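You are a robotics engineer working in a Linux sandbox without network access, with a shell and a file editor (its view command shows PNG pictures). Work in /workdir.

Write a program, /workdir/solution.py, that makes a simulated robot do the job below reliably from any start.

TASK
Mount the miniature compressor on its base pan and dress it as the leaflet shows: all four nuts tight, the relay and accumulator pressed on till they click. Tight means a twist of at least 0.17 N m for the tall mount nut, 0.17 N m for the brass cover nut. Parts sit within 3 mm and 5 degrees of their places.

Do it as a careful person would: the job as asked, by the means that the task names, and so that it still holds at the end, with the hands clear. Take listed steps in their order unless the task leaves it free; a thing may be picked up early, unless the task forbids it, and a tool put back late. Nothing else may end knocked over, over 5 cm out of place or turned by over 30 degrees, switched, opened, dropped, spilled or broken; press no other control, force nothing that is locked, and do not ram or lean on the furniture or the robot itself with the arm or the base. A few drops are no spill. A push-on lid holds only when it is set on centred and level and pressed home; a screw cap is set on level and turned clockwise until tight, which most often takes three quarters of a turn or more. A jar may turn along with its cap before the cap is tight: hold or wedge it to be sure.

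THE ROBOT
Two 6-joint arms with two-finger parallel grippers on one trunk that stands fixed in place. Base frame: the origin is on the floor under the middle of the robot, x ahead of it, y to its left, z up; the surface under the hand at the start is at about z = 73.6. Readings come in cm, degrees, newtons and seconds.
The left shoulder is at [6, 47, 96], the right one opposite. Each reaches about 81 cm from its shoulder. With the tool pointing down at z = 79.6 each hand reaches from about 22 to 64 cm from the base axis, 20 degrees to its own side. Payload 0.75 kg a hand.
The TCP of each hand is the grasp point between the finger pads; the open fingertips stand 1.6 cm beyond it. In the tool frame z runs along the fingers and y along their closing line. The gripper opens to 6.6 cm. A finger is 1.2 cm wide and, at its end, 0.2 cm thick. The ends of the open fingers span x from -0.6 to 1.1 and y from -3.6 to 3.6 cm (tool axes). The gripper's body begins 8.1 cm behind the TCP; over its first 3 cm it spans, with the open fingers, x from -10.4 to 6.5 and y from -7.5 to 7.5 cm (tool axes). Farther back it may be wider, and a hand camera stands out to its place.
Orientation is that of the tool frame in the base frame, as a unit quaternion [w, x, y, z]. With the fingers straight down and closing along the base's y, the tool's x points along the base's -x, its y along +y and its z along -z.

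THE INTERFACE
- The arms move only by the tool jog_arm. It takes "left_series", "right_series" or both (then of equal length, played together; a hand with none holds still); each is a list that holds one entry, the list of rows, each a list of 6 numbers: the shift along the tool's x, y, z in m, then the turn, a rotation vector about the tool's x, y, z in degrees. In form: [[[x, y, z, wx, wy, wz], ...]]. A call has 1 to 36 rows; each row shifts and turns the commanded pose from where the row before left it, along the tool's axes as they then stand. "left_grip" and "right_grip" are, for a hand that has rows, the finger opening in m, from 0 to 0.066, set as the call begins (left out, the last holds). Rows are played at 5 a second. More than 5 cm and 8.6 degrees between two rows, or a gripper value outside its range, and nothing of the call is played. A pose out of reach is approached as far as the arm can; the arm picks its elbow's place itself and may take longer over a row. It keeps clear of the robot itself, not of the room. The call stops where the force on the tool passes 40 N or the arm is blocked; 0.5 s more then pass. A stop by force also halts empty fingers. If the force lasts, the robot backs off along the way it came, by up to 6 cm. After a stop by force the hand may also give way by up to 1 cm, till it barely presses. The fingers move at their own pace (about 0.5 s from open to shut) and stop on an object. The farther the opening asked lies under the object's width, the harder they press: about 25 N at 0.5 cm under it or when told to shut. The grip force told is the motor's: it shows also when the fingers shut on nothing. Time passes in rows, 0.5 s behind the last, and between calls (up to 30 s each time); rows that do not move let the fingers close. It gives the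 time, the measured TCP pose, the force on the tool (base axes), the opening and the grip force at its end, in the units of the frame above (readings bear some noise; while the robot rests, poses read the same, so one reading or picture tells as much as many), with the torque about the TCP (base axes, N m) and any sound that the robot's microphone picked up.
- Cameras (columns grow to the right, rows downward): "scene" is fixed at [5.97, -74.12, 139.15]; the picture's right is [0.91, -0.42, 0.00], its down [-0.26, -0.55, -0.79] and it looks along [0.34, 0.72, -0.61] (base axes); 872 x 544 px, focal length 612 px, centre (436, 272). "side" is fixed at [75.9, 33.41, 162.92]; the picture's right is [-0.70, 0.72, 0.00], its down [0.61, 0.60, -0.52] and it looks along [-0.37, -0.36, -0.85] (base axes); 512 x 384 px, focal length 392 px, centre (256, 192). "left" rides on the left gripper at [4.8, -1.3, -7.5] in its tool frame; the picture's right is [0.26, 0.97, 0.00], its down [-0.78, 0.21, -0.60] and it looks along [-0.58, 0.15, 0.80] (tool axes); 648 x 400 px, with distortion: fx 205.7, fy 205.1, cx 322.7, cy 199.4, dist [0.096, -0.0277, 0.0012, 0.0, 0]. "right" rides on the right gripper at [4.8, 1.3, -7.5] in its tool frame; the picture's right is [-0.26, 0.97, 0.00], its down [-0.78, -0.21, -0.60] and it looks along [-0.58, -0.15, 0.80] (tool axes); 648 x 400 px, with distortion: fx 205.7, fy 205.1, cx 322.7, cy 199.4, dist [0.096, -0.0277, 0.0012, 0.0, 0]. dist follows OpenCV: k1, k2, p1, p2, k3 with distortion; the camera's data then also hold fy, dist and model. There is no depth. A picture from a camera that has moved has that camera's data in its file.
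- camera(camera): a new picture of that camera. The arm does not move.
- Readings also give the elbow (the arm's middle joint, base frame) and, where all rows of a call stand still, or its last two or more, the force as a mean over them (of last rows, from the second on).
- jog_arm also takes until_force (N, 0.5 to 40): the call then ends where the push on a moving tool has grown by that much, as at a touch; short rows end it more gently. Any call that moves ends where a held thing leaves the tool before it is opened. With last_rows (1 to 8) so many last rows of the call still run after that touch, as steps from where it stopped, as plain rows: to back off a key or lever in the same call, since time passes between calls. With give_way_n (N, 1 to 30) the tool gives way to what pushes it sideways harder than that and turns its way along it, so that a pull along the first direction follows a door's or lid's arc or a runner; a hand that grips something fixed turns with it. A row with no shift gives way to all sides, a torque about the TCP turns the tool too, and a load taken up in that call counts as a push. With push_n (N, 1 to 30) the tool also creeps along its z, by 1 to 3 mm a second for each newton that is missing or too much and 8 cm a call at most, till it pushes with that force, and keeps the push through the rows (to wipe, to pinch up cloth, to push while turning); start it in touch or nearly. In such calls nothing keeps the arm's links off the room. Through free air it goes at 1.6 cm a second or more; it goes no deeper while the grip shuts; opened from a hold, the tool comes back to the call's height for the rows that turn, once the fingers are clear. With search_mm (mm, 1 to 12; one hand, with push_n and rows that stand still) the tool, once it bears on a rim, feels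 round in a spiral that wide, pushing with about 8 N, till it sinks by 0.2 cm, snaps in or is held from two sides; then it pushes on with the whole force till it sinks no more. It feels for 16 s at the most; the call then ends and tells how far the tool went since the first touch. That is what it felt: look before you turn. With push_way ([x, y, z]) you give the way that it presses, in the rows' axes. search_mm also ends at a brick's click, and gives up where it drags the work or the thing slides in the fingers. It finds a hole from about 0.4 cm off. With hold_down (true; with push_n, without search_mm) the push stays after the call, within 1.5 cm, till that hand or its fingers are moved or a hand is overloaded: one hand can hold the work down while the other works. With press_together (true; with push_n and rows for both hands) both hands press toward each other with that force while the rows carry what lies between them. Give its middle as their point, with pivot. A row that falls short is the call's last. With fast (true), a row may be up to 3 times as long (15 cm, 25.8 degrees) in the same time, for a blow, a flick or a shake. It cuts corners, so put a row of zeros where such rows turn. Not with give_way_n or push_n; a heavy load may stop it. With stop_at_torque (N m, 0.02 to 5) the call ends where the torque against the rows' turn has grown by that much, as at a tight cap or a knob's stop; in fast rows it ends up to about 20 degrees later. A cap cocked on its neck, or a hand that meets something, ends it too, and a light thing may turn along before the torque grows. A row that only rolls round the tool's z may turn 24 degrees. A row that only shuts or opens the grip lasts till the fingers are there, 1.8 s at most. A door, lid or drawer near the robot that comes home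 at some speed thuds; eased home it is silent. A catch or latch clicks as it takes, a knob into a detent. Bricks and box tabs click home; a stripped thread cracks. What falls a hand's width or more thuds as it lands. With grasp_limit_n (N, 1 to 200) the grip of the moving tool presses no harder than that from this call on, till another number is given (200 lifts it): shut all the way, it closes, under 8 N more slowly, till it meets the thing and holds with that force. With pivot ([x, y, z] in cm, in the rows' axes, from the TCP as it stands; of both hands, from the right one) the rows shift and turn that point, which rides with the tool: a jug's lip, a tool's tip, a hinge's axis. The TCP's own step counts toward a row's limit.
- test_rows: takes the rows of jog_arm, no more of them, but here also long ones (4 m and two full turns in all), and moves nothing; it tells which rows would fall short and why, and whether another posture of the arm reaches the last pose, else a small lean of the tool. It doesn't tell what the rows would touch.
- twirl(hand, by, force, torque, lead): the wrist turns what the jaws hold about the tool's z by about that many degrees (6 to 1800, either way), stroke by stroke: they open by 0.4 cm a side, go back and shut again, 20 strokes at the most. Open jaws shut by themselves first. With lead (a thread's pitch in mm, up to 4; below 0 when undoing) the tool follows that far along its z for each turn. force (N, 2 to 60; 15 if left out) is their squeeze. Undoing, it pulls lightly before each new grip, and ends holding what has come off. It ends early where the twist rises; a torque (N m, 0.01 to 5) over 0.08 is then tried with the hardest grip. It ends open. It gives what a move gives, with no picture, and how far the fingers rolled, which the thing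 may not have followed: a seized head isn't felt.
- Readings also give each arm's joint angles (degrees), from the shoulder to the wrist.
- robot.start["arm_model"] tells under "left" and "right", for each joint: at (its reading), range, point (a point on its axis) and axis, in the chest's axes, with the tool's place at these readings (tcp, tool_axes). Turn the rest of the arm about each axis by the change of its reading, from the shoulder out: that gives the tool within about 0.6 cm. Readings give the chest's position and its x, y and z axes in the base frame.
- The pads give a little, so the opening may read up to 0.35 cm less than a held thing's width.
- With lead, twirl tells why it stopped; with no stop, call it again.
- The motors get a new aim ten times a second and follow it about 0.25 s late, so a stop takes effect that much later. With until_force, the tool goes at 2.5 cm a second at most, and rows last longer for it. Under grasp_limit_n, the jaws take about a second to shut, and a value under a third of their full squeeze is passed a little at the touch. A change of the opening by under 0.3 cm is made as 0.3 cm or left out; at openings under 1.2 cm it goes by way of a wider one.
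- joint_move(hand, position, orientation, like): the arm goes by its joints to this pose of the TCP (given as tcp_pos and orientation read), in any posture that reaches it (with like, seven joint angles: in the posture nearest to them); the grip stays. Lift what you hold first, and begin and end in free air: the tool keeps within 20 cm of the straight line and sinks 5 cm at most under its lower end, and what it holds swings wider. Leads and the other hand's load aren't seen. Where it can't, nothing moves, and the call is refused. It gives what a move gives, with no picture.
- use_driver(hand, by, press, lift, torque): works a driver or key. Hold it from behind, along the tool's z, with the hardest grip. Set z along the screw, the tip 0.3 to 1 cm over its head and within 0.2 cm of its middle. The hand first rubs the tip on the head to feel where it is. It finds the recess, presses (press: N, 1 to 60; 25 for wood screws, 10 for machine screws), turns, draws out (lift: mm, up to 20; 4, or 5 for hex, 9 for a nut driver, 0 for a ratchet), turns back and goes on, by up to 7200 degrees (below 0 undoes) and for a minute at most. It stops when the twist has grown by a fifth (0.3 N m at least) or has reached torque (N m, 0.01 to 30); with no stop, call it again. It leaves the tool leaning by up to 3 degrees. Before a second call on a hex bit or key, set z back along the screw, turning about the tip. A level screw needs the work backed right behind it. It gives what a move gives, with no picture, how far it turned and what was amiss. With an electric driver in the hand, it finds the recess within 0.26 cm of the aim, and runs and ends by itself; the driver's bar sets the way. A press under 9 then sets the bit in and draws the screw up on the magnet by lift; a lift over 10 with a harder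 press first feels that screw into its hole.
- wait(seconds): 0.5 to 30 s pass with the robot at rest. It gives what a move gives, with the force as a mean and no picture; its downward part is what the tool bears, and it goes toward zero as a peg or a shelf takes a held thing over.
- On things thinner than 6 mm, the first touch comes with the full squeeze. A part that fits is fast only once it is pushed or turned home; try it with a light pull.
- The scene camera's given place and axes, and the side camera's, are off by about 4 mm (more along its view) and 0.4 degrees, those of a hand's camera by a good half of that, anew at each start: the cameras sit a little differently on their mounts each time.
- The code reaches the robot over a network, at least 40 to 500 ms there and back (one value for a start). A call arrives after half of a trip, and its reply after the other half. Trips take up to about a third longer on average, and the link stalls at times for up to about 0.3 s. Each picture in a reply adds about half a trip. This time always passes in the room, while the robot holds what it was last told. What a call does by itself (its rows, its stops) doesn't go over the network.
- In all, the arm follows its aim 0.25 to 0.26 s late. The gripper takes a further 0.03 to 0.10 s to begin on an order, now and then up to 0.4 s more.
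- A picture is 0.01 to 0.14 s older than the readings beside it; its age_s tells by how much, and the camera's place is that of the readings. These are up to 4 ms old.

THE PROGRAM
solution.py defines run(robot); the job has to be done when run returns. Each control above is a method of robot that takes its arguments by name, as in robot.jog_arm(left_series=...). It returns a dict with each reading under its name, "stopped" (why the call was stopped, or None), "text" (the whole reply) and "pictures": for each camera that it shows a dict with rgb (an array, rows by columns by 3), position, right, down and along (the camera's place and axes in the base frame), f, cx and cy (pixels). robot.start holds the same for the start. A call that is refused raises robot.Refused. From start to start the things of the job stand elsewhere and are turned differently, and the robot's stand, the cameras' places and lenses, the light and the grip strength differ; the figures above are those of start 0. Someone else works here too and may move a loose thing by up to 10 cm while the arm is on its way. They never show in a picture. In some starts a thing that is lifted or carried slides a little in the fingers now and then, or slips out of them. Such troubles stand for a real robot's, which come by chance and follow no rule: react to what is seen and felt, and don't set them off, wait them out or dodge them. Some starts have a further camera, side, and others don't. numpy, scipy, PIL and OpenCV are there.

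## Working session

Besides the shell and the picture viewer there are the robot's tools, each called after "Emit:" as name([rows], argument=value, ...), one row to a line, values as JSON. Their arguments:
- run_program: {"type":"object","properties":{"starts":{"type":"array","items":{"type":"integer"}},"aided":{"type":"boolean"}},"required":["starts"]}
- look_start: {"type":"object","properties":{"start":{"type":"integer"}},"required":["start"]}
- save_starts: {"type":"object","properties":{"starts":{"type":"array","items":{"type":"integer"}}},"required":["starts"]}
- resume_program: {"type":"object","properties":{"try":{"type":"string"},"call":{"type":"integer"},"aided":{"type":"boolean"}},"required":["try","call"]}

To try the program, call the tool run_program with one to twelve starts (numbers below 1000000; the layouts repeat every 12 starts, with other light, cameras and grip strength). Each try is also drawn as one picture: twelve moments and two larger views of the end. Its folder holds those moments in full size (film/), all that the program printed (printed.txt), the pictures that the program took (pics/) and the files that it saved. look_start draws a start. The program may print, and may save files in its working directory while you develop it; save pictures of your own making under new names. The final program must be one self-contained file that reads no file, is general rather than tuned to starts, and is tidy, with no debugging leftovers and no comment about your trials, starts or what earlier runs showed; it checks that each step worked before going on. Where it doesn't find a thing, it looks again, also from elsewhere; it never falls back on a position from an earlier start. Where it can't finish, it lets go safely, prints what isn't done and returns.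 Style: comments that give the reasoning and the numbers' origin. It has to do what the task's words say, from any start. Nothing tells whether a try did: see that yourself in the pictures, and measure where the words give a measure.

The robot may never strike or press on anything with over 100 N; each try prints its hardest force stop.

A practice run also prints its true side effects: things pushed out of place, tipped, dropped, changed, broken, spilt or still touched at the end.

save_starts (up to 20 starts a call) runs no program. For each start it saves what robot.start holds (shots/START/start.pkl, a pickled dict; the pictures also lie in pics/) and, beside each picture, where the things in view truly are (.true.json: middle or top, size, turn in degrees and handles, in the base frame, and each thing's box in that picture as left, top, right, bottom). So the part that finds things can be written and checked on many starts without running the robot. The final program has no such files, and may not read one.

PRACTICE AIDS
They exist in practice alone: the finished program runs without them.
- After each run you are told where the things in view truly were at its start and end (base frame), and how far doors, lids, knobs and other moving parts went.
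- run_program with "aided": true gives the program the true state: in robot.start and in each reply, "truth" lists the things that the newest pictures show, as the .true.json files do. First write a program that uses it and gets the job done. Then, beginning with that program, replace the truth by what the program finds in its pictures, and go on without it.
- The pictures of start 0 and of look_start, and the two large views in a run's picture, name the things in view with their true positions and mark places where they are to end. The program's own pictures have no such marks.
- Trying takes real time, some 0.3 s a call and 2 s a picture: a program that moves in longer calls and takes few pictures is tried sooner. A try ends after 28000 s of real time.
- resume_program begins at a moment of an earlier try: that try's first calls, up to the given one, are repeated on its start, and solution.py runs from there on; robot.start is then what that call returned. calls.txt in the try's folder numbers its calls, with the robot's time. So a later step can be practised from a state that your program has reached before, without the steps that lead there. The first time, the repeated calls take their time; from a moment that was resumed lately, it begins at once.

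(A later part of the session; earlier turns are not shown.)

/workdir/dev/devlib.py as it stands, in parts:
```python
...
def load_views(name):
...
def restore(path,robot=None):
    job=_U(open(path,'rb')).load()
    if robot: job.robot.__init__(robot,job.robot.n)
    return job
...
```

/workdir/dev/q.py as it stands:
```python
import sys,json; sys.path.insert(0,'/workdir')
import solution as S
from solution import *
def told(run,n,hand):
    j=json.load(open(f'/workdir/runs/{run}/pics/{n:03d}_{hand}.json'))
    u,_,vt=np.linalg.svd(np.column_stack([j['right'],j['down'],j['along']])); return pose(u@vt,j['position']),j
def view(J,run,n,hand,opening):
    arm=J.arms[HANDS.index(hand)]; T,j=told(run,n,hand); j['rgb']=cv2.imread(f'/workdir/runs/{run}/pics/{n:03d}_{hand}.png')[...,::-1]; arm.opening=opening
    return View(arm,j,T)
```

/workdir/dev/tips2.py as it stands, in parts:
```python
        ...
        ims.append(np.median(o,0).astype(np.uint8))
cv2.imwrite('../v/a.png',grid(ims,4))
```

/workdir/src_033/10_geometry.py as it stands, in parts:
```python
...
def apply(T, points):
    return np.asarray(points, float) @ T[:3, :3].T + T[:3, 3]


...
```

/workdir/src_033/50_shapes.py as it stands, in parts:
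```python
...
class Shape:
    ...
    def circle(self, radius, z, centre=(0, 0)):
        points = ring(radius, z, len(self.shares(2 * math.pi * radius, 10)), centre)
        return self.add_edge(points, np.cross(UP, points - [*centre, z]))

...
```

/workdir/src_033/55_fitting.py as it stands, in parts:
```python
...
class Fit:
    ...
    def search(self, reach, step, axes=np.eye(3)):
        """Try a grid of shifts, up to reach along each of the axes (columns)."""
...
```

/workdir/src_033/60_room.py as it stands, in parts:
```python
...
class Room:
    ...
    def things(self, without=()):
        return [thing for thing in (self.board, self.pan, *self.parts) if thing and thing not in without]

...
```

View /workdir/v/a.png

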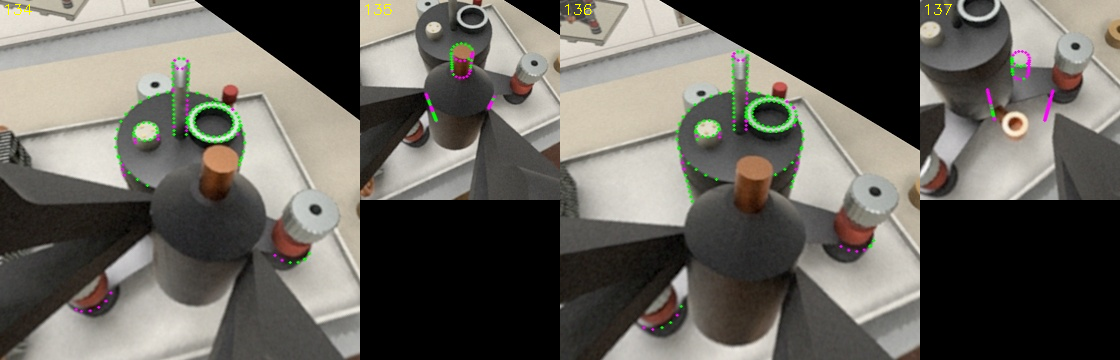

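```bash
cd /workdir; W=200 ./lq 033_start30 1290 1384 | grep -v "lower "; echo; W=230 ./lq 033_start35 2285 2312
```

```text
 refit tall nut [ 0.04 0. -0.01] [-1.72 -2.15 0.01] 0.65 66 snap125
MOUNTED tall nut [ 41.69 -17.7 80.48] TRUE [41.6, -17.6, 80.5] y165 t0
CHECKPOINT 12 1292 cpu 167.24
INSPECT accumulator [ 37.53 -42.04 75.91] [-0.03 -0. 0. ] 89.86 0.56 82.02 snap126 TRUE [37.6, -41.9, 75.9] y85 t90
LEG accumulator [ 37.53 -42.04 75.91] right [ 0.77 0. -0.64] goal [ 41.73 -11.3 83.79] [-0. -0. 1.] cpu 167.81
 refit compressor [-0.1 -0.02 -0.07] [ 0.04 0.33 -0.05] 0.58 842 snap127
 refit accumulator [0.02 0.02 0. ] [0. 0. 0.32] 0.58 93 snap128
 take miss [-0.05 -0.04 0.01]
# 1316 j r 4 {'grasp_limit_n': 200, 'right_grip': 0.0} 3172.00 [38.55, -41.76, 76.92] F [-2.8, -1.7, 2.5] w 3.07 28.00 
 refit accumulator [ 0.04 -0.01 -0.01] [0.45 0.21 0.52] 0.29 73 snap129
TROUBLE the accumulator does not sit in the fingers as it should 
 set down 0.16
INSPECT accumulator [ 47. -38.33 75.94] [ 0.13 -0.01 0.03] 89.86 0.60 93.11 snap130 TRUE [47.1, -38.2, 75.9] y176 t90
LEG accumulator [ 47. -38.33 75.94] right [-0.77 0. -0.64] goal [ 41.67 -11.32 83.75] [ 0. -0. 1.] cpu 168.96
 refit compressor [-0.04 -0.01 0.01] [0.01 0.21 0.14] 0.58 841 snap131
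TROUBLE there is no free way for the right hand 
INSPECT accumulator [ 47.02 -38.33 75.87] [ 0.02 -0. -0.07] 89.75 0.53 72.65 snap132 TRUE [47.1, -38.2, 75.9] y176 t90
LEG accumulator [ 47.02 -38.33 75.87] right [-0.77 0. -0.64] goal [ 41.65 -11.34 83.78] [ 0.01 -0. 1. ] cpu 170.26
 refit compressor [-0. -0.01 -0.02] [-0. 0.12 -0.12] 0.58 840 snap133
TROUBLE there is no free way for the right hand 
INSPECT accumulator [ 47.02 -38.32 75.86] [ 0. 0.01 -0.02] 89.87 0.54 78.52 snap134 TRUE [47.1, -38.2, 75.9] y176 t90
LEG accumulator [ 47.02 -38.32 75.86] right [-0.77 0. -0.64] goal [ 41.67 -11.33 83.78] [ 0.01 -0. 1. ] cpu 171.43
 refit compressor [-0.02 0.02 -0.02] [0.04 0.15 0.11] 0.59 835 snap135
TROUBLE there is no free way for the right hand 
GAVE UP there is no free way for the right hand

INSPECT brass nut [46.21 46.43 73.96] [ 0.14 0.07 -0.23] 3.92 0.48 45.69 snap216 TRUE [45.8, 46.0, 74.1] y174 t0
LEG brass nut [46.21 46.43 73.96] left [ 0. 0. -1.] goal [48.91 18.73 88.75] [0. 0. 1.] cpu 287.34
 refit brass nut [ 0.01 -0.08 -0. ] [ 0. 0.01 -0. ] 0.53 65 snap217
 take miss [-0.09 0.03 -0.04]
# 2292 j l 4 {'grasp_limit_n': 200, 'left_grip': 0.0} 5111.30 [45.81, 46.12, 75.54] F [-1.7, -0.1, 2.3] w 2.27 32.40 
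 refit brass nut [-0.02 -0.01 0.12] [-0.07 4.35 -0. ] 0.53 52 snap218
 hold False [46.15 46.32 76.03] 0.29 TRUE [45.8, 45.9, 76.2] y174 t0
 refit brass nut [-0.03 0.01 0.05] [-0. 4.49 0. ] 0.50 52 snap219
 hold False [48.91 18.88 91.93] 0.31 TRUE [48.4, 18.4, 92.0] y-64 t0
 refit compressor [ 0.13 -0.13 0. ] [-0. 0. 0.06] 0.49 59 snap220
 above [-0.02 -0.04 1.15] TRUE [48.5, 18.1, 90.0] y-64 t0
 lower 0.75 [ 0.07 -0.1 0.87] [0. 0.4 3.4]
 lower 0.35 [ 0.13 -0.23 0.79] [ 0.4 -0.4 7.7]
 lowered [ 0.13 -0.23 0.79] [ 0.4 -0.4 7.7] TRUE [48.6, 18.0, 89.6] y-67 t6
# 2302 j l 27 {'grasp_limit_n': 15} 5133.80 [48.58, 18.49, 91.16] F [-2.5, 1.7, 0.3] w 2.24 17.00 
 turned [-0.08 0.23 0.77] [-2.8 0.9 -1.3] [-0.13 -0.08 0.02] TRUE [48.2, 18.3, 89.6] y-40 t2
# 2304 j l 3 {'grasp_limit_n': 3} 5136.50 [48.54, 18.42, 91.14] F [4.2, -3.1, 0.2] w 2.27 4.60 
 pulled [0.18 0.33 2.93] [ 0.7 -0.6 -2.1] 2.27 TRUE [48.3, 18.2, 91.8] y-40 t2
# 2307 j l 4 {'grasp_limit_n': 200, 'left_grip': 0.0} 5140.80 [48.68, 18.36, 93.54] F [4.0, -2.3, 0.7] w 0.00 25.10 stopped in row 2 (left hand): the held thing left the tool; the commanded pose is now the measured one | heard: th
 trouble over the seat the brass nut is not in the fingers
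```

```bash
cd /workdir; ./lg 033_start35 | awk '/^# /{n=$2} /^(LEG|DRAW|PAN|TROUBLE|MOUNTED|found|  File| slid| set down)/{print n,$0}' | awk '{k=$1" "$2" "$3; if(k!=p||$2!="LEG")print; p=k}' | sed 's/ cpu.*//' | grep -v "set down" | cut -c1-150 | head -90
```

```text
46 found compressor [ 3.17 -30.9 -0.07] 0.46 69.47 0.40 6 tried 68 0.19
46 found red bush [11.93 26.98 0.78] 2.55 47.65 0.59 6 tried 0 0.00
46 found red bush [-0.91 22.98 0.82] 1.60 70.51 0.72 6 tried 0 0.00
46 found red bush [ 5.21 31.4 0.79] 1.81 57.37 0.64 6 tried 0 0.00
46 found relay [ 2.92 27.59 1.06] 1.08 50.96 0.65 6 tried 0 0.00
46 found brass nut [-11.9 -11.92 0.79] 5.39 41.58 0.57 6 tried 0 0.00
46 found accumulator [-13.66 -19.01 1.64] 88.42 60.06 0.48 6 tried 31 0.75
46 found rubber mount [ 6.84 36.93 0.56] 28.51 54.64 0.61 6 tried 0 0.00
46 found rubber mount [14.18 37.32 0.39] 23.32 41.65 0.58 6 tried 0 0.00
46 found rubber mount [-9.74 18.16 0.94] 0.52 91.45 0.75 6 tried 0 0.00
46 found tall nut [10.38 19.76 1.31] 2.51 38.98 0.53 6 tried 4 0.48
46 found tall nut [-17.03 19.81 0.5 ] 87.02 14.74 0.36 6 tried 51 0.65
46 found tall nut [17.93 32.66 0.25] 85.40 13.41 0.36 6 tried 51 0.65
46 found cover [-16.14 -29.93 1.24] 11.33 66.31 0.49 6 tried 49 0.29
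46 found protector [-14.26 -2.4 1.04] 8.18 20.64 0.55 6 tried 10 0.46
46 DRAW right [-4.6 -7.74 4.5 ] [-8.29 -7.76 0.08] [-3.91 -5.72 0. ] -17.26 ['brass nut', 'accumulator', 'protector']
46 LEG cover [ 51.95 -32.67 75.45] right [ 0.5 0. -0.87] stop [48.36 5.01 75.64] [-0. 0. 1.]
54 LEG cover [ 51.86 -32.73 75.4 ] right [ 0.5 0. -0.87] stop [48.36 5.01 75.64] [-0. 0. 1.]
82 LEG cover [48.51 5.37 75.7 ] left [-0.17 0. -0.98] stop [47.27 21.75 75.61] [-0. 0. 1.]
99 LEG brass nut [ 51.7 -14.17 74.98] right [-0.64 0. -0.77] stop [45.45 10.47 74.93] [-0. 0. 1.]
107 LEG brass nut [ 51.65 -14.18 75.05] right [-0.64 0. -0.77] stop [45.45 10.47 74.93] [-0. 0. 1.]
133 LEG protector [47.11 -5.51 75.2 ] left [-0.34 0. -0.94] stop [53.09 17.01 75.14] [-0. 0. 1.]
142 LEG protector [46.98 -5.55 75.2 ] left [-0.5 0. -0.87] stop [53.09 17.01 75.14] [-0. 0. 1.]
168 PAN [ 3.93 1.52 -0.1 ] [ 0.01 -0.06 0.03] -8.68
168 DRAW right [-4.6 -7.74 4.5 ] [-9.75 -6.06 0.07] [-4.4 -4.33 0. ] -22.35 []
246 PAN [-2.36 -2.63 -0.1 ] [ -0.11 -0.09 -21.21] -0.98
246 DRAW right [-9.35 -1. 2.05] [-4.65 -4.63 0.09] [-7.7 -4.29 -0. ] -10.59 ['accumulator']
246 LEG accumulator [ 51.65 -21.5 75.87] right [-0.98 0. -0.17] stop [55.27 -4.09 76.98] [-0.86 0.51 -0. ]
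254 LEG accumulator [ 51.63 -21.53 75.84] right [-0.98 0. -0.17] stop [55.27 -4.09 76.98] [-0.86 0.51 -0. ]
283 LEG accumulator [55.71 -3.56 77.01] left [ 0.64 0. -0.77] stop [46.92 41.76 74.78] [ 0.24 -0.97 0. ]
375 found accumulator [11.45 37.54 0.64] 82.73 13.63 0.39 6 tried 23 0.48
375 PAN [-7.13 -4.33 -0.06] [ -0.03 -0.02 -21.23] 1.06
382 LEG rubber mount [46.43 15.52 75.07] left [-0.64 0. -0.77] stop [55.27 -4.09 76.28] [-0. 0. 1.]
408 LEG rubber mount [55.08 -4.06 76.33] right [-0.5 0. -0.87] goal [60.45 -7.92 76.25] [-0. 0. 1.]
446 MOUNTED rubber mount [60.45 -7.94 76.36] TRUE [60.0, -8.3, 76.3] y-101 t0
456 LEG rubber mount [57.96 37.74 74.71] left [ 0.34 0. -0.94] goal [50.51 -0.41 76.33] [-0. 0. 1.]
500 MOUNTED rubber mount [50.56 -0.3 76.34] TRUE [50.1, -0.7, 76.3] y-48 t0
510 LEG accumulator [62.39 39.47 74.77] left [-1. 0. -0.] stop [47.28 46.49 74.77] [0.97 0.24 0. ]
564 found relay [-4.93 29.35 1.04] 1.86 48.15 0.60 6 tried 0 0.00
564 found accumulator [ 13.35 -44.1 0.69] 88.59 11.03 0.40 6 tried 19 0.45
564 found tall nut [-16.99 -5.26 -1.01] 106.90 4.35 0.35 6 tried 38 0.39
571 found accumulator [ -1.07 -32.26 1.35] 81.92 10.78 0.35 6 tried 19 0.45
579 found accumulator [ 5.85 -44.58 0.34] 89.76 8.16 0.40 3 tried 19 0.45
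587 found accumulator [ 9.71 -42.83 1.76] 88.57 7.67 0.45 3 tried 19 0.41
596 found accumulator [16.66 38.97 -0.89] 68.54 1.35 0.28 6 tried 19 0.45
606 found accumulator [-17.65 -0.95 -0.15] 64.94 0.42 0.25 6 tried 19 0.45
615 found accumulator [-14.93 -47.6 0.38] 84.34 -3.93 0.21 3 tried 19 0.45
624 found accumulator [-17.64 -9.29 2.05] 82.88 -3.96 0.23 6 tried 19 0.45
624 TROUBLE no loose accumulator was found 
635 LEG rubber mount [64.92 39.89 74.59] left [ 0.77 0. -0.64] stop [53.08 -7.72 76.88] [ 0.24 -0.97 0. ]
665 LEG rubber mount [52.99 -7.91 76.96] right [ 0.64 0. -0.77] stop [ 67.63 -16.46 75.14] [-0. 0. 1.]
694 LEG rubber mount [ 67.71 -16.35 75.18] right [-0.5 0. -0.87] goal [ 48.92 -12.79 76.28] [-0. 0. 1.]
730 MOUNTED rubber mount [ 48.94 -12.8 76.38] TRUE [48.5, -13.1, 76.3] y50 t180
791 found accumulator [ 13. -45.56 1. ] 91.30 10.21 0.44 4 tried 15 0.40
791 found tall nut [-17.71 19.85 -0.43] 89.09 11.55 0.34 6 tried 38 0.42
799 LEG tall nut [39.07 15.42 74.44] left [ 0.64 0. -0.77] stop [41.09 27.93 75.38] [-0. 0. 1.]
827 TROUBLE list.remove(x): x not in list Traceback (most recent call last):
835 LEG compressor [ 70.73 -28.94 74.32] right [ 0.64 0. -0.77] stop [ 58.9 -31.01 74.24] [-0. 0. 1.]
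845  slid [-10.75 -3. 0. ] [-11.2 -2.94 0.02] 0.00 [ 7. 0.5 -9. ]
866 LEG compressor [ 58.95 -30.82 74.32] right [ 0.64 0. -0.77] goal [53.24 -7.04 77.26] [0. 0. 1.]
909 MOUNTED compressor [53.31 -7.06 77.35] TRUE [52.9, -7.3, 82.7] y-97 t0
909 DRAW right [-9.35 -9. 2.05] [10.49 4.03 -0.04] [2.06 0.23 0.01] -4.50 []
980 PAN [-3.95 -3.74 -0.18] [ 0.07 0.08 -15.8 ] -11.31
980 DRAW right [-9.35 -7. 2.05] [7.04 4.59 0.2 ] [3.53 0.06 0. ] -10.09 []
1055 PAN [ 1.8 -1.66 -0.06] [ -0.02 -0.04 -14.77] -17.46
1055 DRAW left [-4.6 4.74 4.5 ] [-10.39 21.8 -0.01] [-5.84 21.16 -0. ] -40.67 ['red bush', 'red bush', 'red bush', 'brass nut', 'tall nut', 'cover', '
1055 LEG cover [47.43 21.74 75.64] left [ 0. 0. -1.] stop [51.28 42.85 74.69] [-0. 0. 1.]
1062 LEG cover [47.4 21.71 75.62] left [ 0. 0. -1.] stop [51.28 42.85 74.69] [-0. 0. 1.]
1078 LEG tall nut [65.65 21.96 75.48] left [-0.5 0. -0.87] stop [60.38 43.57 74.52] [-0. 0. 1.]
1086 LEG tall nut [65.63 22.02 75.48] left [-0.34 0. -0.94] stop [60.38 43.57 74.52] [-0. 0. 1.]
1103 LEG tall nut [41.06 28.03 75.51] left [ 0. 0. -1.] stop [42.19 42.12 74.46] [-0. 0. 1.]
1111 LEG tall nut [41.09 28.1 75.17] left [ 0. 0. -1.] stop [42.19 42.12 74.46] [-0. 0. 1.]
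1133 LEG brass nut [45.61 10.75 74.96] left [ 0. 0. -1.] stop [45.83 46.12 73.97] [-0. 0. 1.]
1142 LEG brass nut [45.58 10.74 74.92] left [ 0. 0. -1.] stop [45.83 46.12 73.97] [-0. 0. 1.]
1162 LEG red bush [65.4 29.34 74.94] left [-0.34 0. -0.94] stop [62.56 34.84 74.94] [-0. 0. 1.]
1172 LEG red bush [65.31 29.33 74.99] left [-0.34 0. -0.94] stop [62.56 34.84 74.94] [-0. 0. 1.]
1188 LEG red bush [53.92 22.35 74.95] left [ 0. 0. -1.] stop [45.83 39.94 73.98] [-0. 0. 1.]
1196 LEG red bush [53.85 22.34 74.97] left [ 0. 0. -1.] stop [45.83 39.94 73.98] [-0. 0. 1.]
1211 LEG red bush [57.81 32. 74.92] left [ 0. 0. -1.] stop [57.47 49.03 74. ] [-0. 0. 1.]
1219 LEG red bush [57.73 31.97 74.92] left [ 0. 0. -1.] stop [57.47 49.03 74. ] [-0. 0. 1.]
1235 LEG relay [48.47 27.56 75.14] left [ 0. 0. -1.] stop [38.91 36.66 74.21] [-0. 0. 1.]
1243 LEG relay [48.41 27.55 75.2 ] left [ 0. 0. -1.] stop [38.91 36.66 74.21] [-0. 0. 1.]
1259 LEG protector [53.27 16.91 75.14] left [-0.17 0. -0.98] stop [58.19 33.75 75.13] [-0. 0. 1.]
1268 LEG protector [53.32 16.77 75.13] left [-0.17 0. -0.98] stop [58.19 33.75 75.13] [-0. 0. 1.]
1372 found red bush [-6.04 42.29 0.15] 88.58 10.46 0.38 4 tried 1 0.00
1372 PAN [-4.99 21.15 0.02] [ 0.02 -0.21 -40.86] 0.77
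1379 LEG red bush [62.61 34.94 74.94] left [ 0. 0. -1.] goal [55.23 15.45 78.29] [-0.01 0. 1. ]
1413 MOUNTED red bush [55.23 15.52 78.28] TRUE [54.7, 15.2, 78.3] y79 t0
1423 LEG red bush [44.13 39.81 74.34] left [0. 1. 0.] stop [48.36 -1.17 75.3 ] [0.97 0.24 0. ]
1453 LEG red bush [48.48 -1.33 75.3 ] right [ 0.64 0. -0.77] stop [48.36 -1.17 74.95] [-0. 0. 1.]
```

View /workdir/runs/033_start35/film.png

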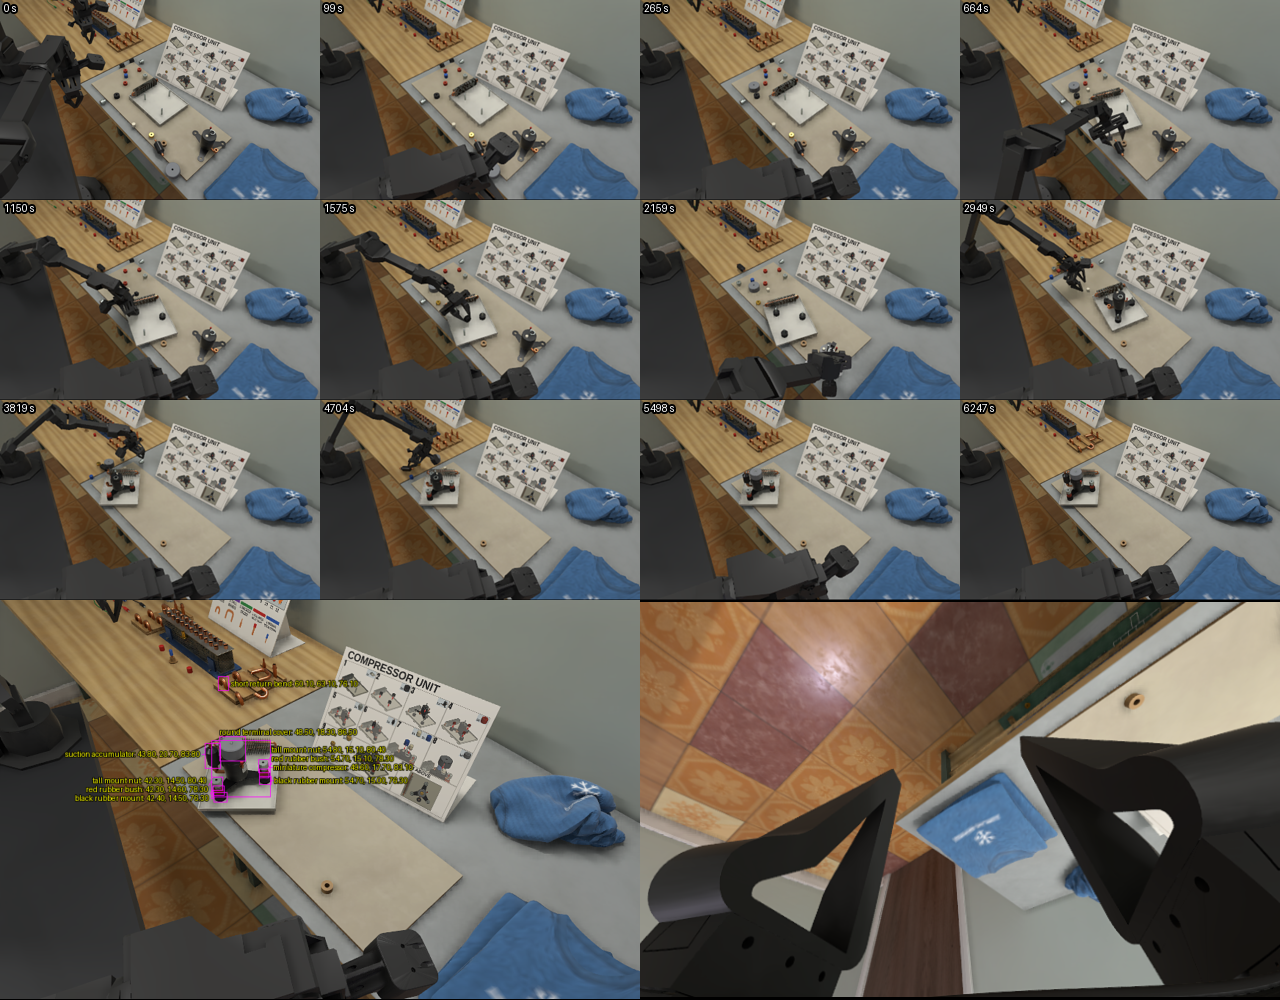

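```bash
cd /workdir; ./lg 033_start35 283 310 | cut -c1-170; echo ...; ./lg 033_start35 500 520 | grep -v '^#' | cut -c1-170; ./lg 033_start35 1453 | awk '/^# /{n=$2;t=$0} /^(LEG|DRAW|PAN|TROUBLE|MOUNTED|found|INSPECT acc)/{print n,$0}' | grep -i acc| sed 's/ cpu.*//' | cut -c1-170; grep -A22 "list.remove" runs/033_start35/log.txt | grep File | cut -c1-100
```

```text
# 283 j r 16 706.90 [51.73, -2.75, 83.5] F [-2.9, -4.1, 1.2] w 6.56 0.00 
INSPECT accumulator [55.71 -3.56 77.01] [ 0.3 0.57 -0.03] 89.84 0.58 91.05 snap19 TRUE [55.2, -3.9, 77.0] y59 t90
LEG accumulator [55.71 -3.56 77.01] left [ 0.64 0. -0.77] stop [46.92 41.76 74.78] [ 0.24 -0.97 0. ] cpu 101.69
# 285 j l 4 {'left_grip': 0.046} 710.80 [33.44, 51.9, 109.02] F [-0.1, -0.2, -1.2] w 4.59 0.00 
# 286 j r 24 716.30 [33.4, -51.74, 109.44] F [3.1, -0.5, 2.1] w 6.56 0.10 
# 287 j l 26 722.10 [52.89, -1.15, 80.45] F [-3.7, 5.0, 2.2] w 4.59 0.00 
 refit accumulator [-0.02 0.07 -0. ] [ 0.01 0.02 -0.28] 0.44 94 snap20
# 289 j l 4 723.90 [53.78, -1.48, 79.09] F [-4.7, 5.5, 2.2] w 4.59 0.10 
# 290 j l 7 726.00 [55.0, -1.94, 77.52] F [-4.2, 5.9, 3.7] w 4.59 0.00 
# 291 j l 1 726.90 [55.07, -1.89, 77.53] F [-1.9, 2.5, 1.3] w 4.59 0.10 
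 take miss [-0.02 -0.07 0.06]
# 292 j l 4 {'grasp_limit_n': 200, 'left_grip': 0.0} 728.50 [55.14, -1.89, 77.54] F [-3.9, 4.3, 3.9] w 3.05 33.70 
# 293 j l 6 730.50 [55.05, -1.67, 78.87] F [3.7, -4.9, -3.9] w 3.05 32.80 
# 294 j l 4 732.00 [55.18, -1.72, 79.69] F [4.3, -5.1, -4.1] w 3.05 33.50 
 refit accumulator [-0.01 -0. -0.05] [-0.14 -0.06 -0.12] 0.44 65 snap21
 hold False [55.83 -3.3 79.22] 89.66 TRUE [55.3, -3.7, 79.2] y59 t90
# 296 j l 36 740.20 [46.28, 40.89, 83.6] F [-3.2, 0.7, 1.2] w 3.05 32.80 
# 297 j l 4 741.60 [45.97, 40.94, 77.5] F [-0.8, 1.4, 0.6] w 3.05 33.50 
# 298 j l 5 743.40 [46.06, 40.79, 76.27] F [-4.6, 2.4, 0.9] w 3.05 32.90 
# 299 j l 3 744.70 [46.09, 40.7, 75.74] F [-3.7, 2.1, 1.9] w 3.05 32.70 
 lower 0.32 [0.05 0.05 0.18] [-3.7 2.1 1.9]
# 300 j l 3 746.00 [46.14, 40.6, 75.63] F [-2.8, 1.7, 6.3] w 3.05 33.20 
 lower -0.08 [ 0.1 -0.06 0.06] [-2.8 1.7 6.3]
 set down 0.06
# 301 j l 4 747.50 [46.15, 40.61, 75.63] F [0.2, -1.0, 0.2] w 3.05 33.10 
# 302 j l 4 {'left_grip': 0.046} 749.10 [46.15, 40.61, 75.63] F [1.6, -0.3, -1.8] w 4.56 0.20 
# 303 j l 9 751.70 [46.77, 38.52, 79.06] F [0.4, 0.6, -2.9] w 4.56 0.10 
# 304 j l 24 757.40 [33.22, 51.89, 109.3] F [4.3, 0.4, 1.6] w 4.56 0.10 
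# 305 j r 22 762.50 [55.43, -10.82, 84.92] F [-5.1, -3.4, 0.8] w 6.56 0.10 
# 307 j r 17 766.80 [50.28, -7.22, 83.98] F [6.6, 6.0, -2.2] w 6.56 0.00 
# 309 j r 16 770.90 [53.6, -2.4, 86.81] F [-3.7, -5.4, 1.3] w 6.56 0.20 
...
 refit rubber mount [0.04 0.03 0.02] [-0.58 0.48 0. ] 0.85 35 snap42
MOUNTED rubber mount [50.56 -0.3 76.34] TRUE [50.1, -0.7, 76.3] y-48 t0
CHECKPOINT 4 501 cpu 121.57
INSPECT rubber mount [64.96 39.9 74.61] [-0.13 -0.02 0.08] 21.88 0.72 48.53 snap43 TRUE [64.5, 39.4, 74.7] y-153 t22
LEG accumulator [62.39 39.47 74.77] left [-1. 0. -0.] stop [47.28 46.49 74.77] [0.97 0.24 0. ] cpu 128.20
INSPECT accumulator [63.05 40.24 74.78] [0.67 0.77 0.01] 90.77 0.18 -15.20 snap44 TRUE [45.8, 41.0, 74.9] y-166 t90
1946 INSPECT accumulator [ 84.13 -41.56 74.78] [ 0.12 -0.79 -0.56] 89.02 0.21 -7.32 snap176 TRUE [48.0, 40.0, 74.9] y-156 t90
1992 found accumulator [-3.01 16.94 2.52] 98.02 5.89 0.35 4 tried 6 0.24
2001 INSPECT accumulator [52.68 16.69 76.78] [-0.65 0.71 0.12] 85.78 0.34 9.30 snap178 TRUE [48.0, 40.0, 74.9] y-156 t90
2001 found accumulator [-2.61 41.83 0.41] 85.40 -0.91 0.24 5 tried 6 0.35
2009 INSPECT accumulator [48.49 40.43 74.8 ] [0.79 0.2 0.31] 89.37 0.52 57.82 snap179 TRUE [48.0, 40.0, 74.9] y-156 t90
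2042 INSPECT accumulator [48.47 40.41 74.81] [-0.02 -0.03 0.01] 89.66 0.52 79.51 snap183 TRUE [48.0, 40.0, 74.9] y-156 t90
2042 LEG accumulator [48.47 40.41 74.81] left [-1. 0. -0.] stop [38.55 44.31 74.75] [ 0.86 -0.51 0. ]
2067 INSPECT accumulator [38.47 44.41 74.79] [0. 0.02 0.04] 89.85 0.59 96.55 snap186 TRUE [38.1, 44.0, 74.9] y-121 t90
2067 LEG accumulator [38.47 44.41 74.79] left [-0.77 0. -0.64] goal [44.25 21.06 83.58] [-0. 0. 1.]
2122 MOUNTED accumulator [44.33 21.07 83.65] TRUE [43.8, 20.7, 83.8] y-85 t0
  File "solution.py", line 2398, in attempt
  File "solution.py", line 2370, in mount
  File "solution.py", line 2344, in place
  File "solution.py", line 1660, in locate
```

```bash
cd /workdir; ./lg 033_start35 1600 2100 | grep -E "^# [0-9]+ j l|^LEG|^INSPECT" | python3 -c "
import sys,re
for l in sys.stdin:
    m=re.search(r' ([0-9.]+) \[([-0-9.]+), ([-0-9.]+), ([-0-9.]+)\] F',l)
    if not m: print(l[:130].rstrip())
    elif float(m[3])>38 and float(m[4])<100 and int(l.split()[4])>8: print(l[:130].rstrip())
" | head -70; ls runs/033_start35/film
```

```text
# 1666 j l 16 3802.80 [69.09, 39.94, 80.14] F [3.0, 0.6, -3.9] w 6.59 0.00
# 1668 j l 22 3808.10 [69.37, 38.67, 78.56] F [-1.5, 0.1, 1.4] w 6.59 0.10
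INSPECT tall nut [69.7 36.28 74.54] [-0.15 -0.02 0.13] 88.86 0.35 23.10 snap152 TRUE [69.2, 35.8, 74.5] y102 t90
LEG tall nut [69.7 36.28 74.54] left [0.94 0. 0.34] stop [44.01 41.03 74.42] [-0.51 -0.86 -0. ] cpu 258.95
# 1682 j l 36 3836.60 [43.85, 40.46, 80.71] F [0.9, 0.1, 1.2] w 2.35 33.10
# 1689 j l 9 3847.70 [44.67, 41.13, 80.14] F [-0.2, 0.2, -2.8] w 3.94 0.00
# 1693 j l 15 3855.20 [43.47, 43.0, 78.73] F [1.8, 0.0, -3.1] w 6.59 0.00
# 1695 j l 21 3860.30 [45.84, 40.94, 78.47] F [0.8, -0.7, 1.8] w 6.59 0.00
# 1697 j l 36 3868.50 [44.23, 38.98, 80.44] F [5.1, -0.9, -2.0] w 6.59 0.00
# 1698 j l 12 3871.60 [43.54, 38.52, 78.17] F [-0.6, 0.3, 1.9] w 6.59 0.00
INSPECT tall nut [44.06 41. 74.37] [ 0.08 -0.02 -0.08] 90.46 0.39 31.90 snap155 TRUE [43.7, 40.6, 74.5] y-31 t90
LEG tall nut [44.06 41. 74.37] left [-0.77 0. -0.64] stop [44.01 41.03 74.47] [-0. 0. 1.] cpu 260.52
# 1701 j l 36 3882.70 [40.52, 39.52, 80.53] F [0.5, 0.0, 0.8] w 3.89 0.00
# 1702 j l 27 3888.80 [41.27, 38.77, 78.2] F [-1.7, 0.2, 1.8] w 3.89 0.10
# 1710 j l 36 3905.00 [42.92, 41.42, 78.87] F [-2.6, 1.5, 1.1] w 2.35 32.80
# 1717 j l 9 3916.00 [41.8, 39.54, 79.74] F [2.7, -2.4, -3.2] w 3.94 0.10
# 1718 j l 22 3921.10 [40.6, 42.91, 80.23] F [0.4, -0.8, 0.8] w 3.94 0.00
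# 1721 j l 16 3927.30 [45.88, 43.69, 80.41] F [-2.3, -0.1, 0.2] w 6.59 0.10
# 1723 j l 14 3931.10 [46.48, 38.63, 82.28] F [-0.4, -0.1, -3.2] w 6.59 0.10
INSPECT tall nut [44.23 40.96 74.13] [ 0.16 -0.08 -0.35] 1.19 0.70 72.08 snap158 TRUE [43.8, 40.6, 74.6] y163 t0
LEG tall nut [44.23 40.96 74.13] left [ 0. 0. -1.] goal [48.46 25.99 80.35] [-0. 0. 1.] cpu 261.71
# 1737 j l 33 3970.90 [43.68, 40.58, 80.07] F [1.6, 0.0, 2.2] w 3.89 0.10
# 1820 j l 11 4136.10 [58.84, 47.08, 80.51] F [-7.1, -0.8, 0.6] w 3.35 0.10
# 1823 j l 18 4142.20 [56.69, 45.51, 77.15] F [1.9, -1.0, 2.3] w 6.56 0.10
# 1827 j l 13 4148.30 [59.48, 46.12, 78.47] F [1.1, 0.3, 1.8] w 6.56 0.00
INSPECT tall nut [60.41 43.77 74.45] [ 0. -0.01 -0.05] 2.57 0.51 57.79 snap167 TRUE [60.0, 43.3, 74.6] y-130 t0
LEG tall nut [60.41 43.77 74.45] left [ 0. 0. -1.] goal [42.77 14.95 80.37] [-0. 0. 1.] cpu 263.66
# 1839 j l 36 4186.50 [59.85, 40.91, 81.08] F [1.5, 0.3, 2.1] w 3.94 0.00
INSPECT accumulator [ 84.13 -41.56 74.78] [ 0.12 -0.79 -0.56] 89.02 0.21 -7.32 snap176 TRUE [48.0, 40.0, 74.9] y-156 t90
INSPECT accumulator [52.68 16.69 76.78] [-0.65 0.71 0.12] 85.78 0.34 9.30 snap178 TRUE [48.0, 40.0, 74.9] y-156 t90
# 2003 j l 10 4547.90 [50.96, 40.97, 81.49] F [5.4, -0.9, -3.2] w 6.59 0.10
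# 2005 j l 15 4551.80 [46.29, 43.38, 81.35] F [6.2, 0.1, -1.4] w 6.59 0.10
# 2007 j l 16 4555.90 [43.7, 38.83, 81.36] F [6.0, -1.0, -2.1] w 6.59 0.10
# 2009 j l 15 4559.90 [44.44, 41.86, 83.58] F [0.3, 0.0, -2.2] w 6.59 0.20
INSPECT accumulator [48.49 40.43 74.8 ] [0.79 0.2 0.31] 89.37 0.52 57.82 snap179 TRUE [48.0, 40.0, 74.9] y-156 t90
LEG cover [51.39 42.95 74.68] left [ 0. 0. -1.] stop [56.74 45.75 74.7 ] [-0. 0. 1.] cpu 275.66
# 2013 j l 16 4571.20 [47.84, 41.43, 80.97] F [5.4, -1.2, -2.5] w 6.59 0.10
# 2015 j l 16 4575.40 [49.78, 45.77, 80.76] F [-3.8, 0.6, 0.1] w 6.59 0.20
# 2017 j l 15 4579.30 [54.08, 43.83, 80.9] F [-5.4, 0.4, 0.2] w 6.59 0.00
INSPECT cover [52.25 43.31 74.7 ] [0.86 0.36 0.02] 0.18 0.66 104.66 snap180 TRUE [51.8, 42.9, 74.8] y-56 t0
LEG cover [52.25 43.31 74.7 ] left [ 0. 0. -1.] stop [56.74 45.75 74.7 ] [-0. 0. 1.] cpu 276.71
# 2020 j l 22 4587.10 [52.19, 43.06, 80.28] F [5.7, -0.7, -1.9] w 6.59 0.00
# 2034 j l 9 4607.80 [56.58, 45.47, 80.3] F [-0.1, 0.4, -2.6] w 6.59 0.10
# 2035 j l 10 4610.60 [47.09, 43.64, 81.76] F [5.0, 1.1, -2.1] w 6.59 0.00
# 2037 j l 16 4614.70 [44.71, 39.05, 81.69] F [3.5, -0.7, -2.0] w 6.59 0.30
# 2039 j l 15 4618.60 [45.32, 41.97, 83.84] F [2.3, 0.3, -2.7] w 6.59 0.10
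# 2041 j l 36 4626.90 [50.96, 41.28, 81.57] F [-4.7, 1.0, 0.2] w 6.59 0.00
INSPECT accumulator [48.47 40.41 74.81] [-0.02 -0.03 0.01] 89.66 0.52 79.51 snap183 TRUE [48.0, 40.0, 74.9] y-156 t90
LEG accumulator [48.47 40.41 74.81] left [-1. 0. -0.] stop [38.55 44.31 74.75] [ 0.86 -0.51 0. ] cpu 278.85
# 2045 j l 14 4635.80 [48.47, 39.4, 80.11] F [4.3, -1.1, -2.2] w 4.59 0.00
# 2053 j l 16 4648.40 [38.91, 43.61, 77.75] F [-0.1, -0.6, 1.5] w 3.05 32.90
# 2059 j l 9 4658.10 [39.11, 43.62, 80.3] F [-1.1, -0.7, -2.5] w 4.64 0.00
# 2063 j l 15 4665.80 [41.48, 45.45, 81.37] F [-3.7, 0.1, 0.6] w 6.59 0.20
# 2065 j l 29 4672.50 [34.89, 42.64, 81.8] F [4.2, -0.9, -2.6] w 6.59 0.10
# 2067 j l 16 4676.60 [39.41, 40.62, 81.38] F [-3.6, 0.2, 0.7] w 6.59 0.10
INSPECT accumulator [38.47 44.41 74.79] [0. 0.02 0.04] 89.85 0.59 96.55 snap186 TRUE [38.1, 44.0, 74.9] y-121 t90
LEG accumulator [38.47 44.41 74.79] left [-0.77 0. -0.64] goal [44.25 21.06 83.58] [-0. 0. 1.] cpu 279.59
# 2078 j l 27 4703.60 [40.87, 41.96, 79.13] F [-4.1, 0.9, 2.2] w 4.59 0.00
00_0s.png
01_99s.png
02_265s.png
03_664s.png
04_1150s.png
05_1575s.png
06_2159s.png
07_2949s.png
08_3819s.png
09_4704s.png
10_5498s.png
11_6247s.png
```

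```bash
cd /workdir; cat > dev/t6.py <<'E'
from q import *
import glob
ims=[]
for n in (1821,1824,1826,1828):
    f=glob.glob(f'../runs/033_start35/pics/{n:03d}_left.png')
    if f: im=cv2.imread(f[0]); cv2.putText(im,str(n),(5,20),0,.7,(0,255,255)); ims.append(im)
J=restore(sorted(glob.glob('../runs/033_start35/ck_*.pkl'),key=lambda f:int(f.split('_')[-1][:-4]))[0]); R=J.room
im=np.full((400,648,3),255,np.uint8); P=lambda p:(int(360-p[1]*4),int(460-p[0]*4))
for th in R.things():
    for p in apply(th.T,th.shape.skin): cv2.circle(im,P(p),0,(0,0,0),-1)
for p in R.clutter: cv2.circle(im,P(p),1,(0,160,0),-1)
for p in [(60.1,63.1),(61.8,54.2)]: cv2.circle(im,P(p),4,(0,0,255),1)
ims.append(im); ims.append(cv2.resize(cv2.imread('../runs/033_start35/film/08_3819s.png')[:272,:436],(648,400)))
cv2.imwrite('../v/a.png',np.vstack([np.hstack(ims[i:i+2]) for i in (0,2,4)]))
E
cd dev; python3 t6.py; ../lg 033_start35 1818 1829 | cut -c1-120
```

```text
# 1818 j l 8 4132.90 [47.85, 25.96, 86.24] F [0.7, -0.3, -3.2] w 3.35 0.00 
 refit tall nut [ 0.07 -0.05 -0. ] [-2.24 1.01 0.03] 0.56 66 snap166
MOUNTED tall nut [48.42 26.07 80.38] TRUE [48.0, 25.6, 80.4] y-74 t0
CHECKPOINT 11 1819 cpu 262.67
# 1820 j l 11 4136.10 [58.84, 47.08, 80.51] F [-7.1, -0.8, 0.6] w 3.35 0.10 
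# 1821 j l 4 {'left_grip': 0.066} 4137.70 [58.95, 47.08, 80.52] F [-5.9, -0.9, 0.7] w 6.56 0.10 
# 1823 j l 18 4142.20 [56.69, 45.51, 77.15] F [1.9, -1.0, 2.3] w 6.56 0.10 
# 1825 j l 8 4144.80 [60.59, 42.54, 80.98] F [-5.3, 0.5, 0.9] w 6.56 0.10 
# 1827 j l 13 4148.30 [59.48, 46.12, 78.47] F [1.1, 0.3, 1.8] w 6.56 0.00 
INSPECT tall nut [60.41 43.77 74.45] [ 0. -0.01 -0.05] 2.57 0.51 57.79 snap167 TRUE [60.0, 43.3, 74.6] y-130 t0
LEG tall nut [60.41 43.77 74.45] left [ 0. 0. -1.] goal [42.77 14.95 80.37] [-0. 0. 1.] cpu 263.66
# 1829 j l 15 4153.10 [48.93, 24.05, 87.28] F [4.5, -1.5, -1.3] w 6.56 0.10 Traceback (most recent call last):
  File "/workdir/dev/t6.py", line 14, in <module>
    cv2.imwrite('../v/a.png',np.vstack([np.hstack(ims[i:i+2]) for i in (0,2,4)]))
                                        ~~~~~~~~~^^^^^^^^^^^^
    return _nx.concatenate(arrs, 1, dtype=dtype, casting=casting)
           ~~~~~~~~~~~~~~~^^^^^^^^^^^^^^^^^^^^^^^^^^^^^^^^^^^^^^^
ValueError: need at least one array to concatenate
```

View /workdir/v/a.png

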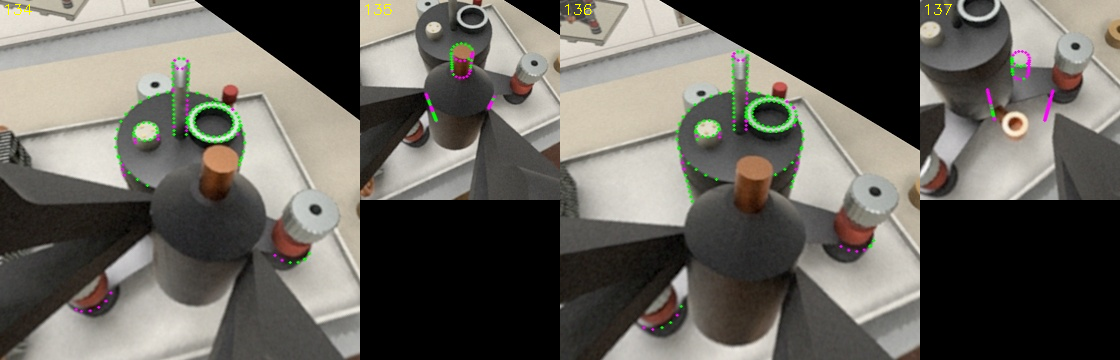

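```bash
cd /workdir; ls runs/033_start35/pics | sort -n | tail -2; ls runs/033_start27/pics | sort -n | tail -2; cd dev; python3 - <<'E'
s=open('t6.py').read()
s=s[:s.index("ims.append(im); ims")]+"""ims=[im]+[cv2.resize(cv2.imread('../runs/033_start35/film/'+f)[:200,60:380],(648,400)) for f in ('08_3819s.png','09_4704s.png')]
arms,V,D=load_views('../runs/033_start35/close/167.pkl'); W=load_views('../runs/033_start35/close/180.pkl')[1]
ims.append(np.vstack([np.hstack([cv2.resize(v.rgb[...,::-1],(324,200)) for v in X]) for X in (V[2:4],W[1:3])]))
cv2.imwrite('../v/a.png',np.vstack([np.hstack(ims[i:i+2]) for i in (0,2)]))
"""
open('t6.py','w').write(s)
E
python3 t6.py
```

```text
2774_right.json
2774_right.png
1529_right.json
1529_right.png
```

View /workdir/v/a.png

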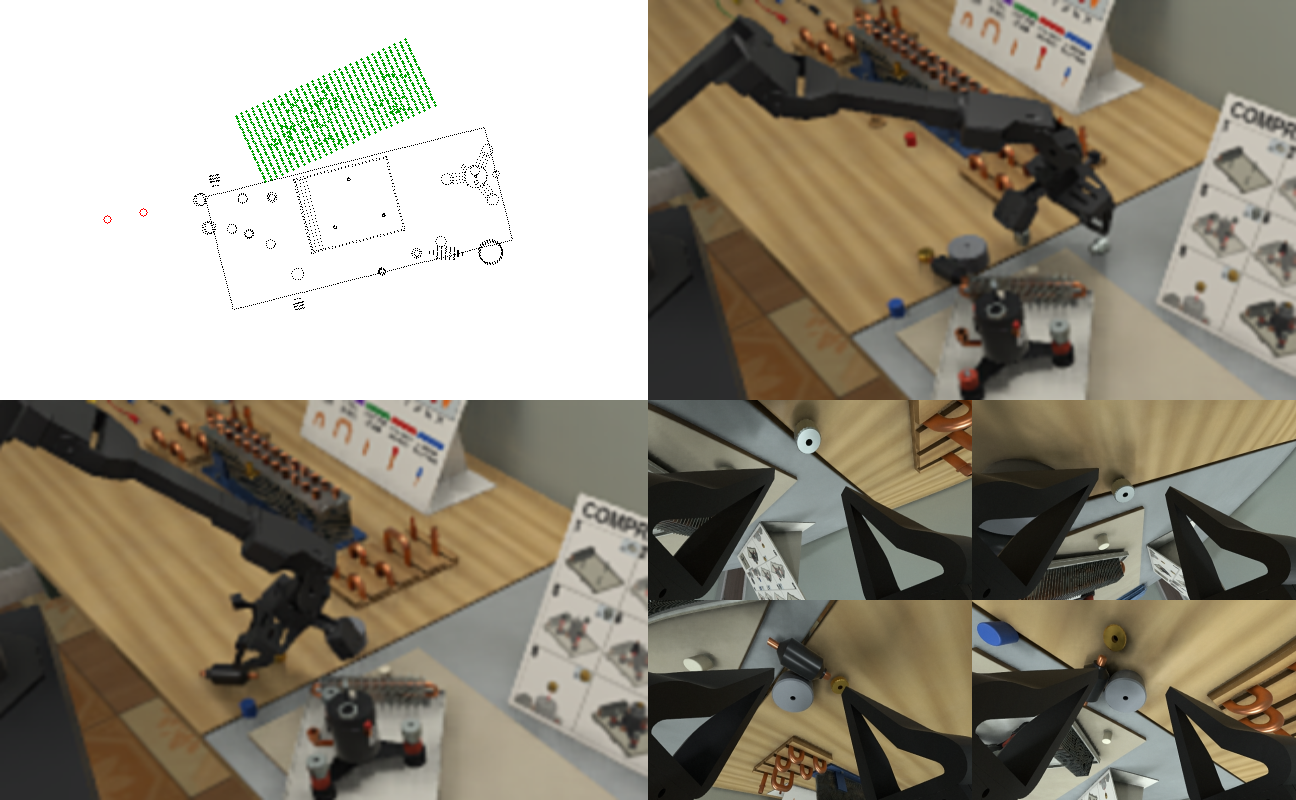

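```bash
cd /workdir; ./lg 033_start35 2100 2454 | grep -E "^# [0-9]+ j l|^LEG|^INSPECT|^found" | python3 -c "
import sys,re
for l in sys.stdin:
    m=re.search(r' ([0-9.]+) \[([-0-9.]+), ([-0-9.]+), ([-0-9.]+)\] F',l)
    if not m: print(l[:130].rstrip())
    elif float(m[3])>42 and float(m[4])<100 and int(l.split()[4])>8: print(l[:130].rstrip())
" | head -50
```

```text
INSPECT protector [58.35 33.93 75.13] [-0.1 0.14 0.05] 1.84 0.50 39.97 snap194 TRUE [57.9, 33.5, 75.2] y-148 t0
LEG protector [58.35 33.93 75.14] left [ 0. 0. -1.] goal [48.2 17.42 85.93] [ 0. -0. 1.] cpu 281.62
INSPECT relay [39. 36.61 74.22] [-0.05 -0.01 -0. ] 0.09 0.49 49.13 snap201 TRUE [38.6, 36.2, 74.4] y39 t0
LEG relay [39. 36.61 74.22] left [ 0. 0. -1.] goal [49.62 20.05 86.02] [-0. -0. 1.] cpu 283.52
# 2228 j l 14 4992.20 [55.53, 48.86, 82.91] F [0.4, 0.1, 2.1] w 3.48 0.10
# 2231 j l 12 4997.20 [52.89, 43.3, 79.72] F [4.0, -0.9, -2.9] w 6.56 0.00
# 2233 j l 17 5001.60 [56.0, 47.13, 83.59] F [0.2, -0.4, -2.7] w 6.56 0.10
# 2235 j l 16 5005.70 [55.05, 49.22, 80.48] F [0.4, -1.2, 1.5] w 6.56 0.00
INSPECT cover [56.88 45.77 74.67] [-0.02 -0.02 -0.04] 0.27 0.57 81.47 snap209 TRUE [56.4, 45.3, 74.8] y-57 t0
LEG cover [56.88 45.77 74.67] left [ 0. 0. -1.] goal [48.9 18.73 86.45] [ 0. -0. 1.] cpu 285.27
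# 2246 j l 15 5032.00 [56.86, 45.4, 80.29] F [1.1, -0.1, 0.8] w 6.56 0.00
# 2279 j l 25 5082.80 [45.35, 48.24, 78.25] F [0.4, -0.7, 1.3] w 6.59 0.10
# 2281 j l 15 5086.70 [47.87, 46.64, 78.28] F [-3.4, -0.5, 1.4] w 6.59 0.10
# 2283 j l 28 5093.40 [43.83, 45.58, 78.5] F [4.7, -0.1, -2.5] w 6.59 0.10
# 2285 j l 16 5097.50 [46.0, 43.84, 78.11] F [-4.5, 0.3, 1.8] w 6.59 0.00
INSPECT brass nut [46.21 46.43 73.96] [ 0.14 0.07 -0.23] 3.92 0.48 45.69 snap216 TRUE [45.8, 46.0, 74.1] y174 t0
LEG brass nut [46.21 46.43 73.96] left [ 0. 0. -1.] goal [48.91 18.73 88.75] [0. 0. 1.] cpu 287.34
# 2288 j l 22 5105.90 [45.81, 46.1, 79.69] F [1.9, -0.1, -3.0] w 3.81 0.10
INSPECT brass nut [48.94 18.41 89.42] [ 0.01 -0.03 0.13] 7.81 0.11 -26.17 snap225 TRUE [-50.6, -142.2, 0.4] y35 t41
found brass nut [13.88 51.92 0.21] 156.36 3.85 0.35 3 tried 66 0.29
# 2389 j l 19 5324.20 [57.06, 57.31, 78.64] F [-3.0, 0.1, 2.2] w 6.59 0.10
# 2391 j l 12 5327.50 [59.19, 57.02, 79.98] F [-6.6, -1.4, 0.5] w 6.59 0.00
# 2393 j l 27 5333.80 [62.57, 50.2, 80.01] F [-8.1, -1.1, 0.6] w 6.59 0.00
# 2395 j l 13 5337.40 [60.02, 50.77, 79.72] F [5.9, 0.3, -2.9] w 6.59 0.00
INSPECT brass nut [60.93 54.2 74.15] [-0.33 0.19 -0.16] 93.67 0.28 7.66 snap227 TRUE [-50.6, -142.2, 0.4] y35 t41
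found brass nut [-20.07 -12.64 -0.25] 102.68 3.55 0.29 6 tried 66 0.35
INSPECT brass nut [ 44.03 -17.03 73.7 ] [ 0.08 -0.18 -0.22] 110.56 0.18 -13.81 snap228 TRUE [-50.6, -142.2, 0.4] y35 t41
found brass nut [-19.82 29.01 -0.83] 100.61 1.27 0.26 6 tried 66 0.35
INSPECT brass nut [34.75 22.74 74.2 ] [ 0.64 -0.88 0.96] 88.55 0.14 -22.60 snap229 TRUE [-50.6, -142.2, 0.4] y35 t41
found brass nut [23.79 52.18 1.01] 93.01 0.88 0.27 3 tried 66 0.35
# 2418 j l 15 5434.40 [70.66, 57.26, 79.89] F [1.9, 0.0, 2.1] w 6.59 0.10
# 2420 j l 21 5439.50 [67.85, 58.45, 78.37] F [-0.4, -0.3, 1.8] w 6.59 0.10
# 2422 j l 16 5443.60 [66.73, 56.01, 77.73] F [8.3, 2.0, -2.9] w 6.59 0.00
# 2424 j l 16 5447.70 [69.42, 54.59, 78.87] F [-7.8, -1.1, 0.8] w 6.59 0.00
INSPECT brass nut [71.73 56.5 74.19] [ 0.92 -0.16 -0.95] 94.02 0.18 -13.29 snap230 TRUE [-50.6, -142.2, 0.4] y35 t41
found brass nut [-18.71 -26.21 -0.97] 78.83 0.76 0.26 6 tried 66 0.35
INSPECT brass nut [ 48.47 -29.66 73.46] [-0.09 0.03 0.23] 71.47 0.13 -18.06 snap231 TRUE [-50.6, -142.2, 0.4] y35 t41
found brass nut [-18.69 7.8 -0.84] 80.50 0.66 0.26 6 tried 66 0.35
INSPECT brass nut [38.78 4.31 74.26] [-1.57 0.99 0.98] 79.48 0.17 -14.60 snap232 TRUE [-50.6, -142.2, 0.4] y35 t41
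found brass nut [-18.73 -22.17 -0.88] 78.59 0.44 0.25 6 tried 66 0.35
INSPECT brass nut [ 47.57 -24.42 74.4 ] [-0. 1.35 1.09] 94.18 0.20 -8.05 snap233 TRUE [-50.6, -142.2, 0.4] y35 t41
found brass nut [30.85 52.13 -0.59] 24.51 0.33 0.26 3 tried 66 0.35
```

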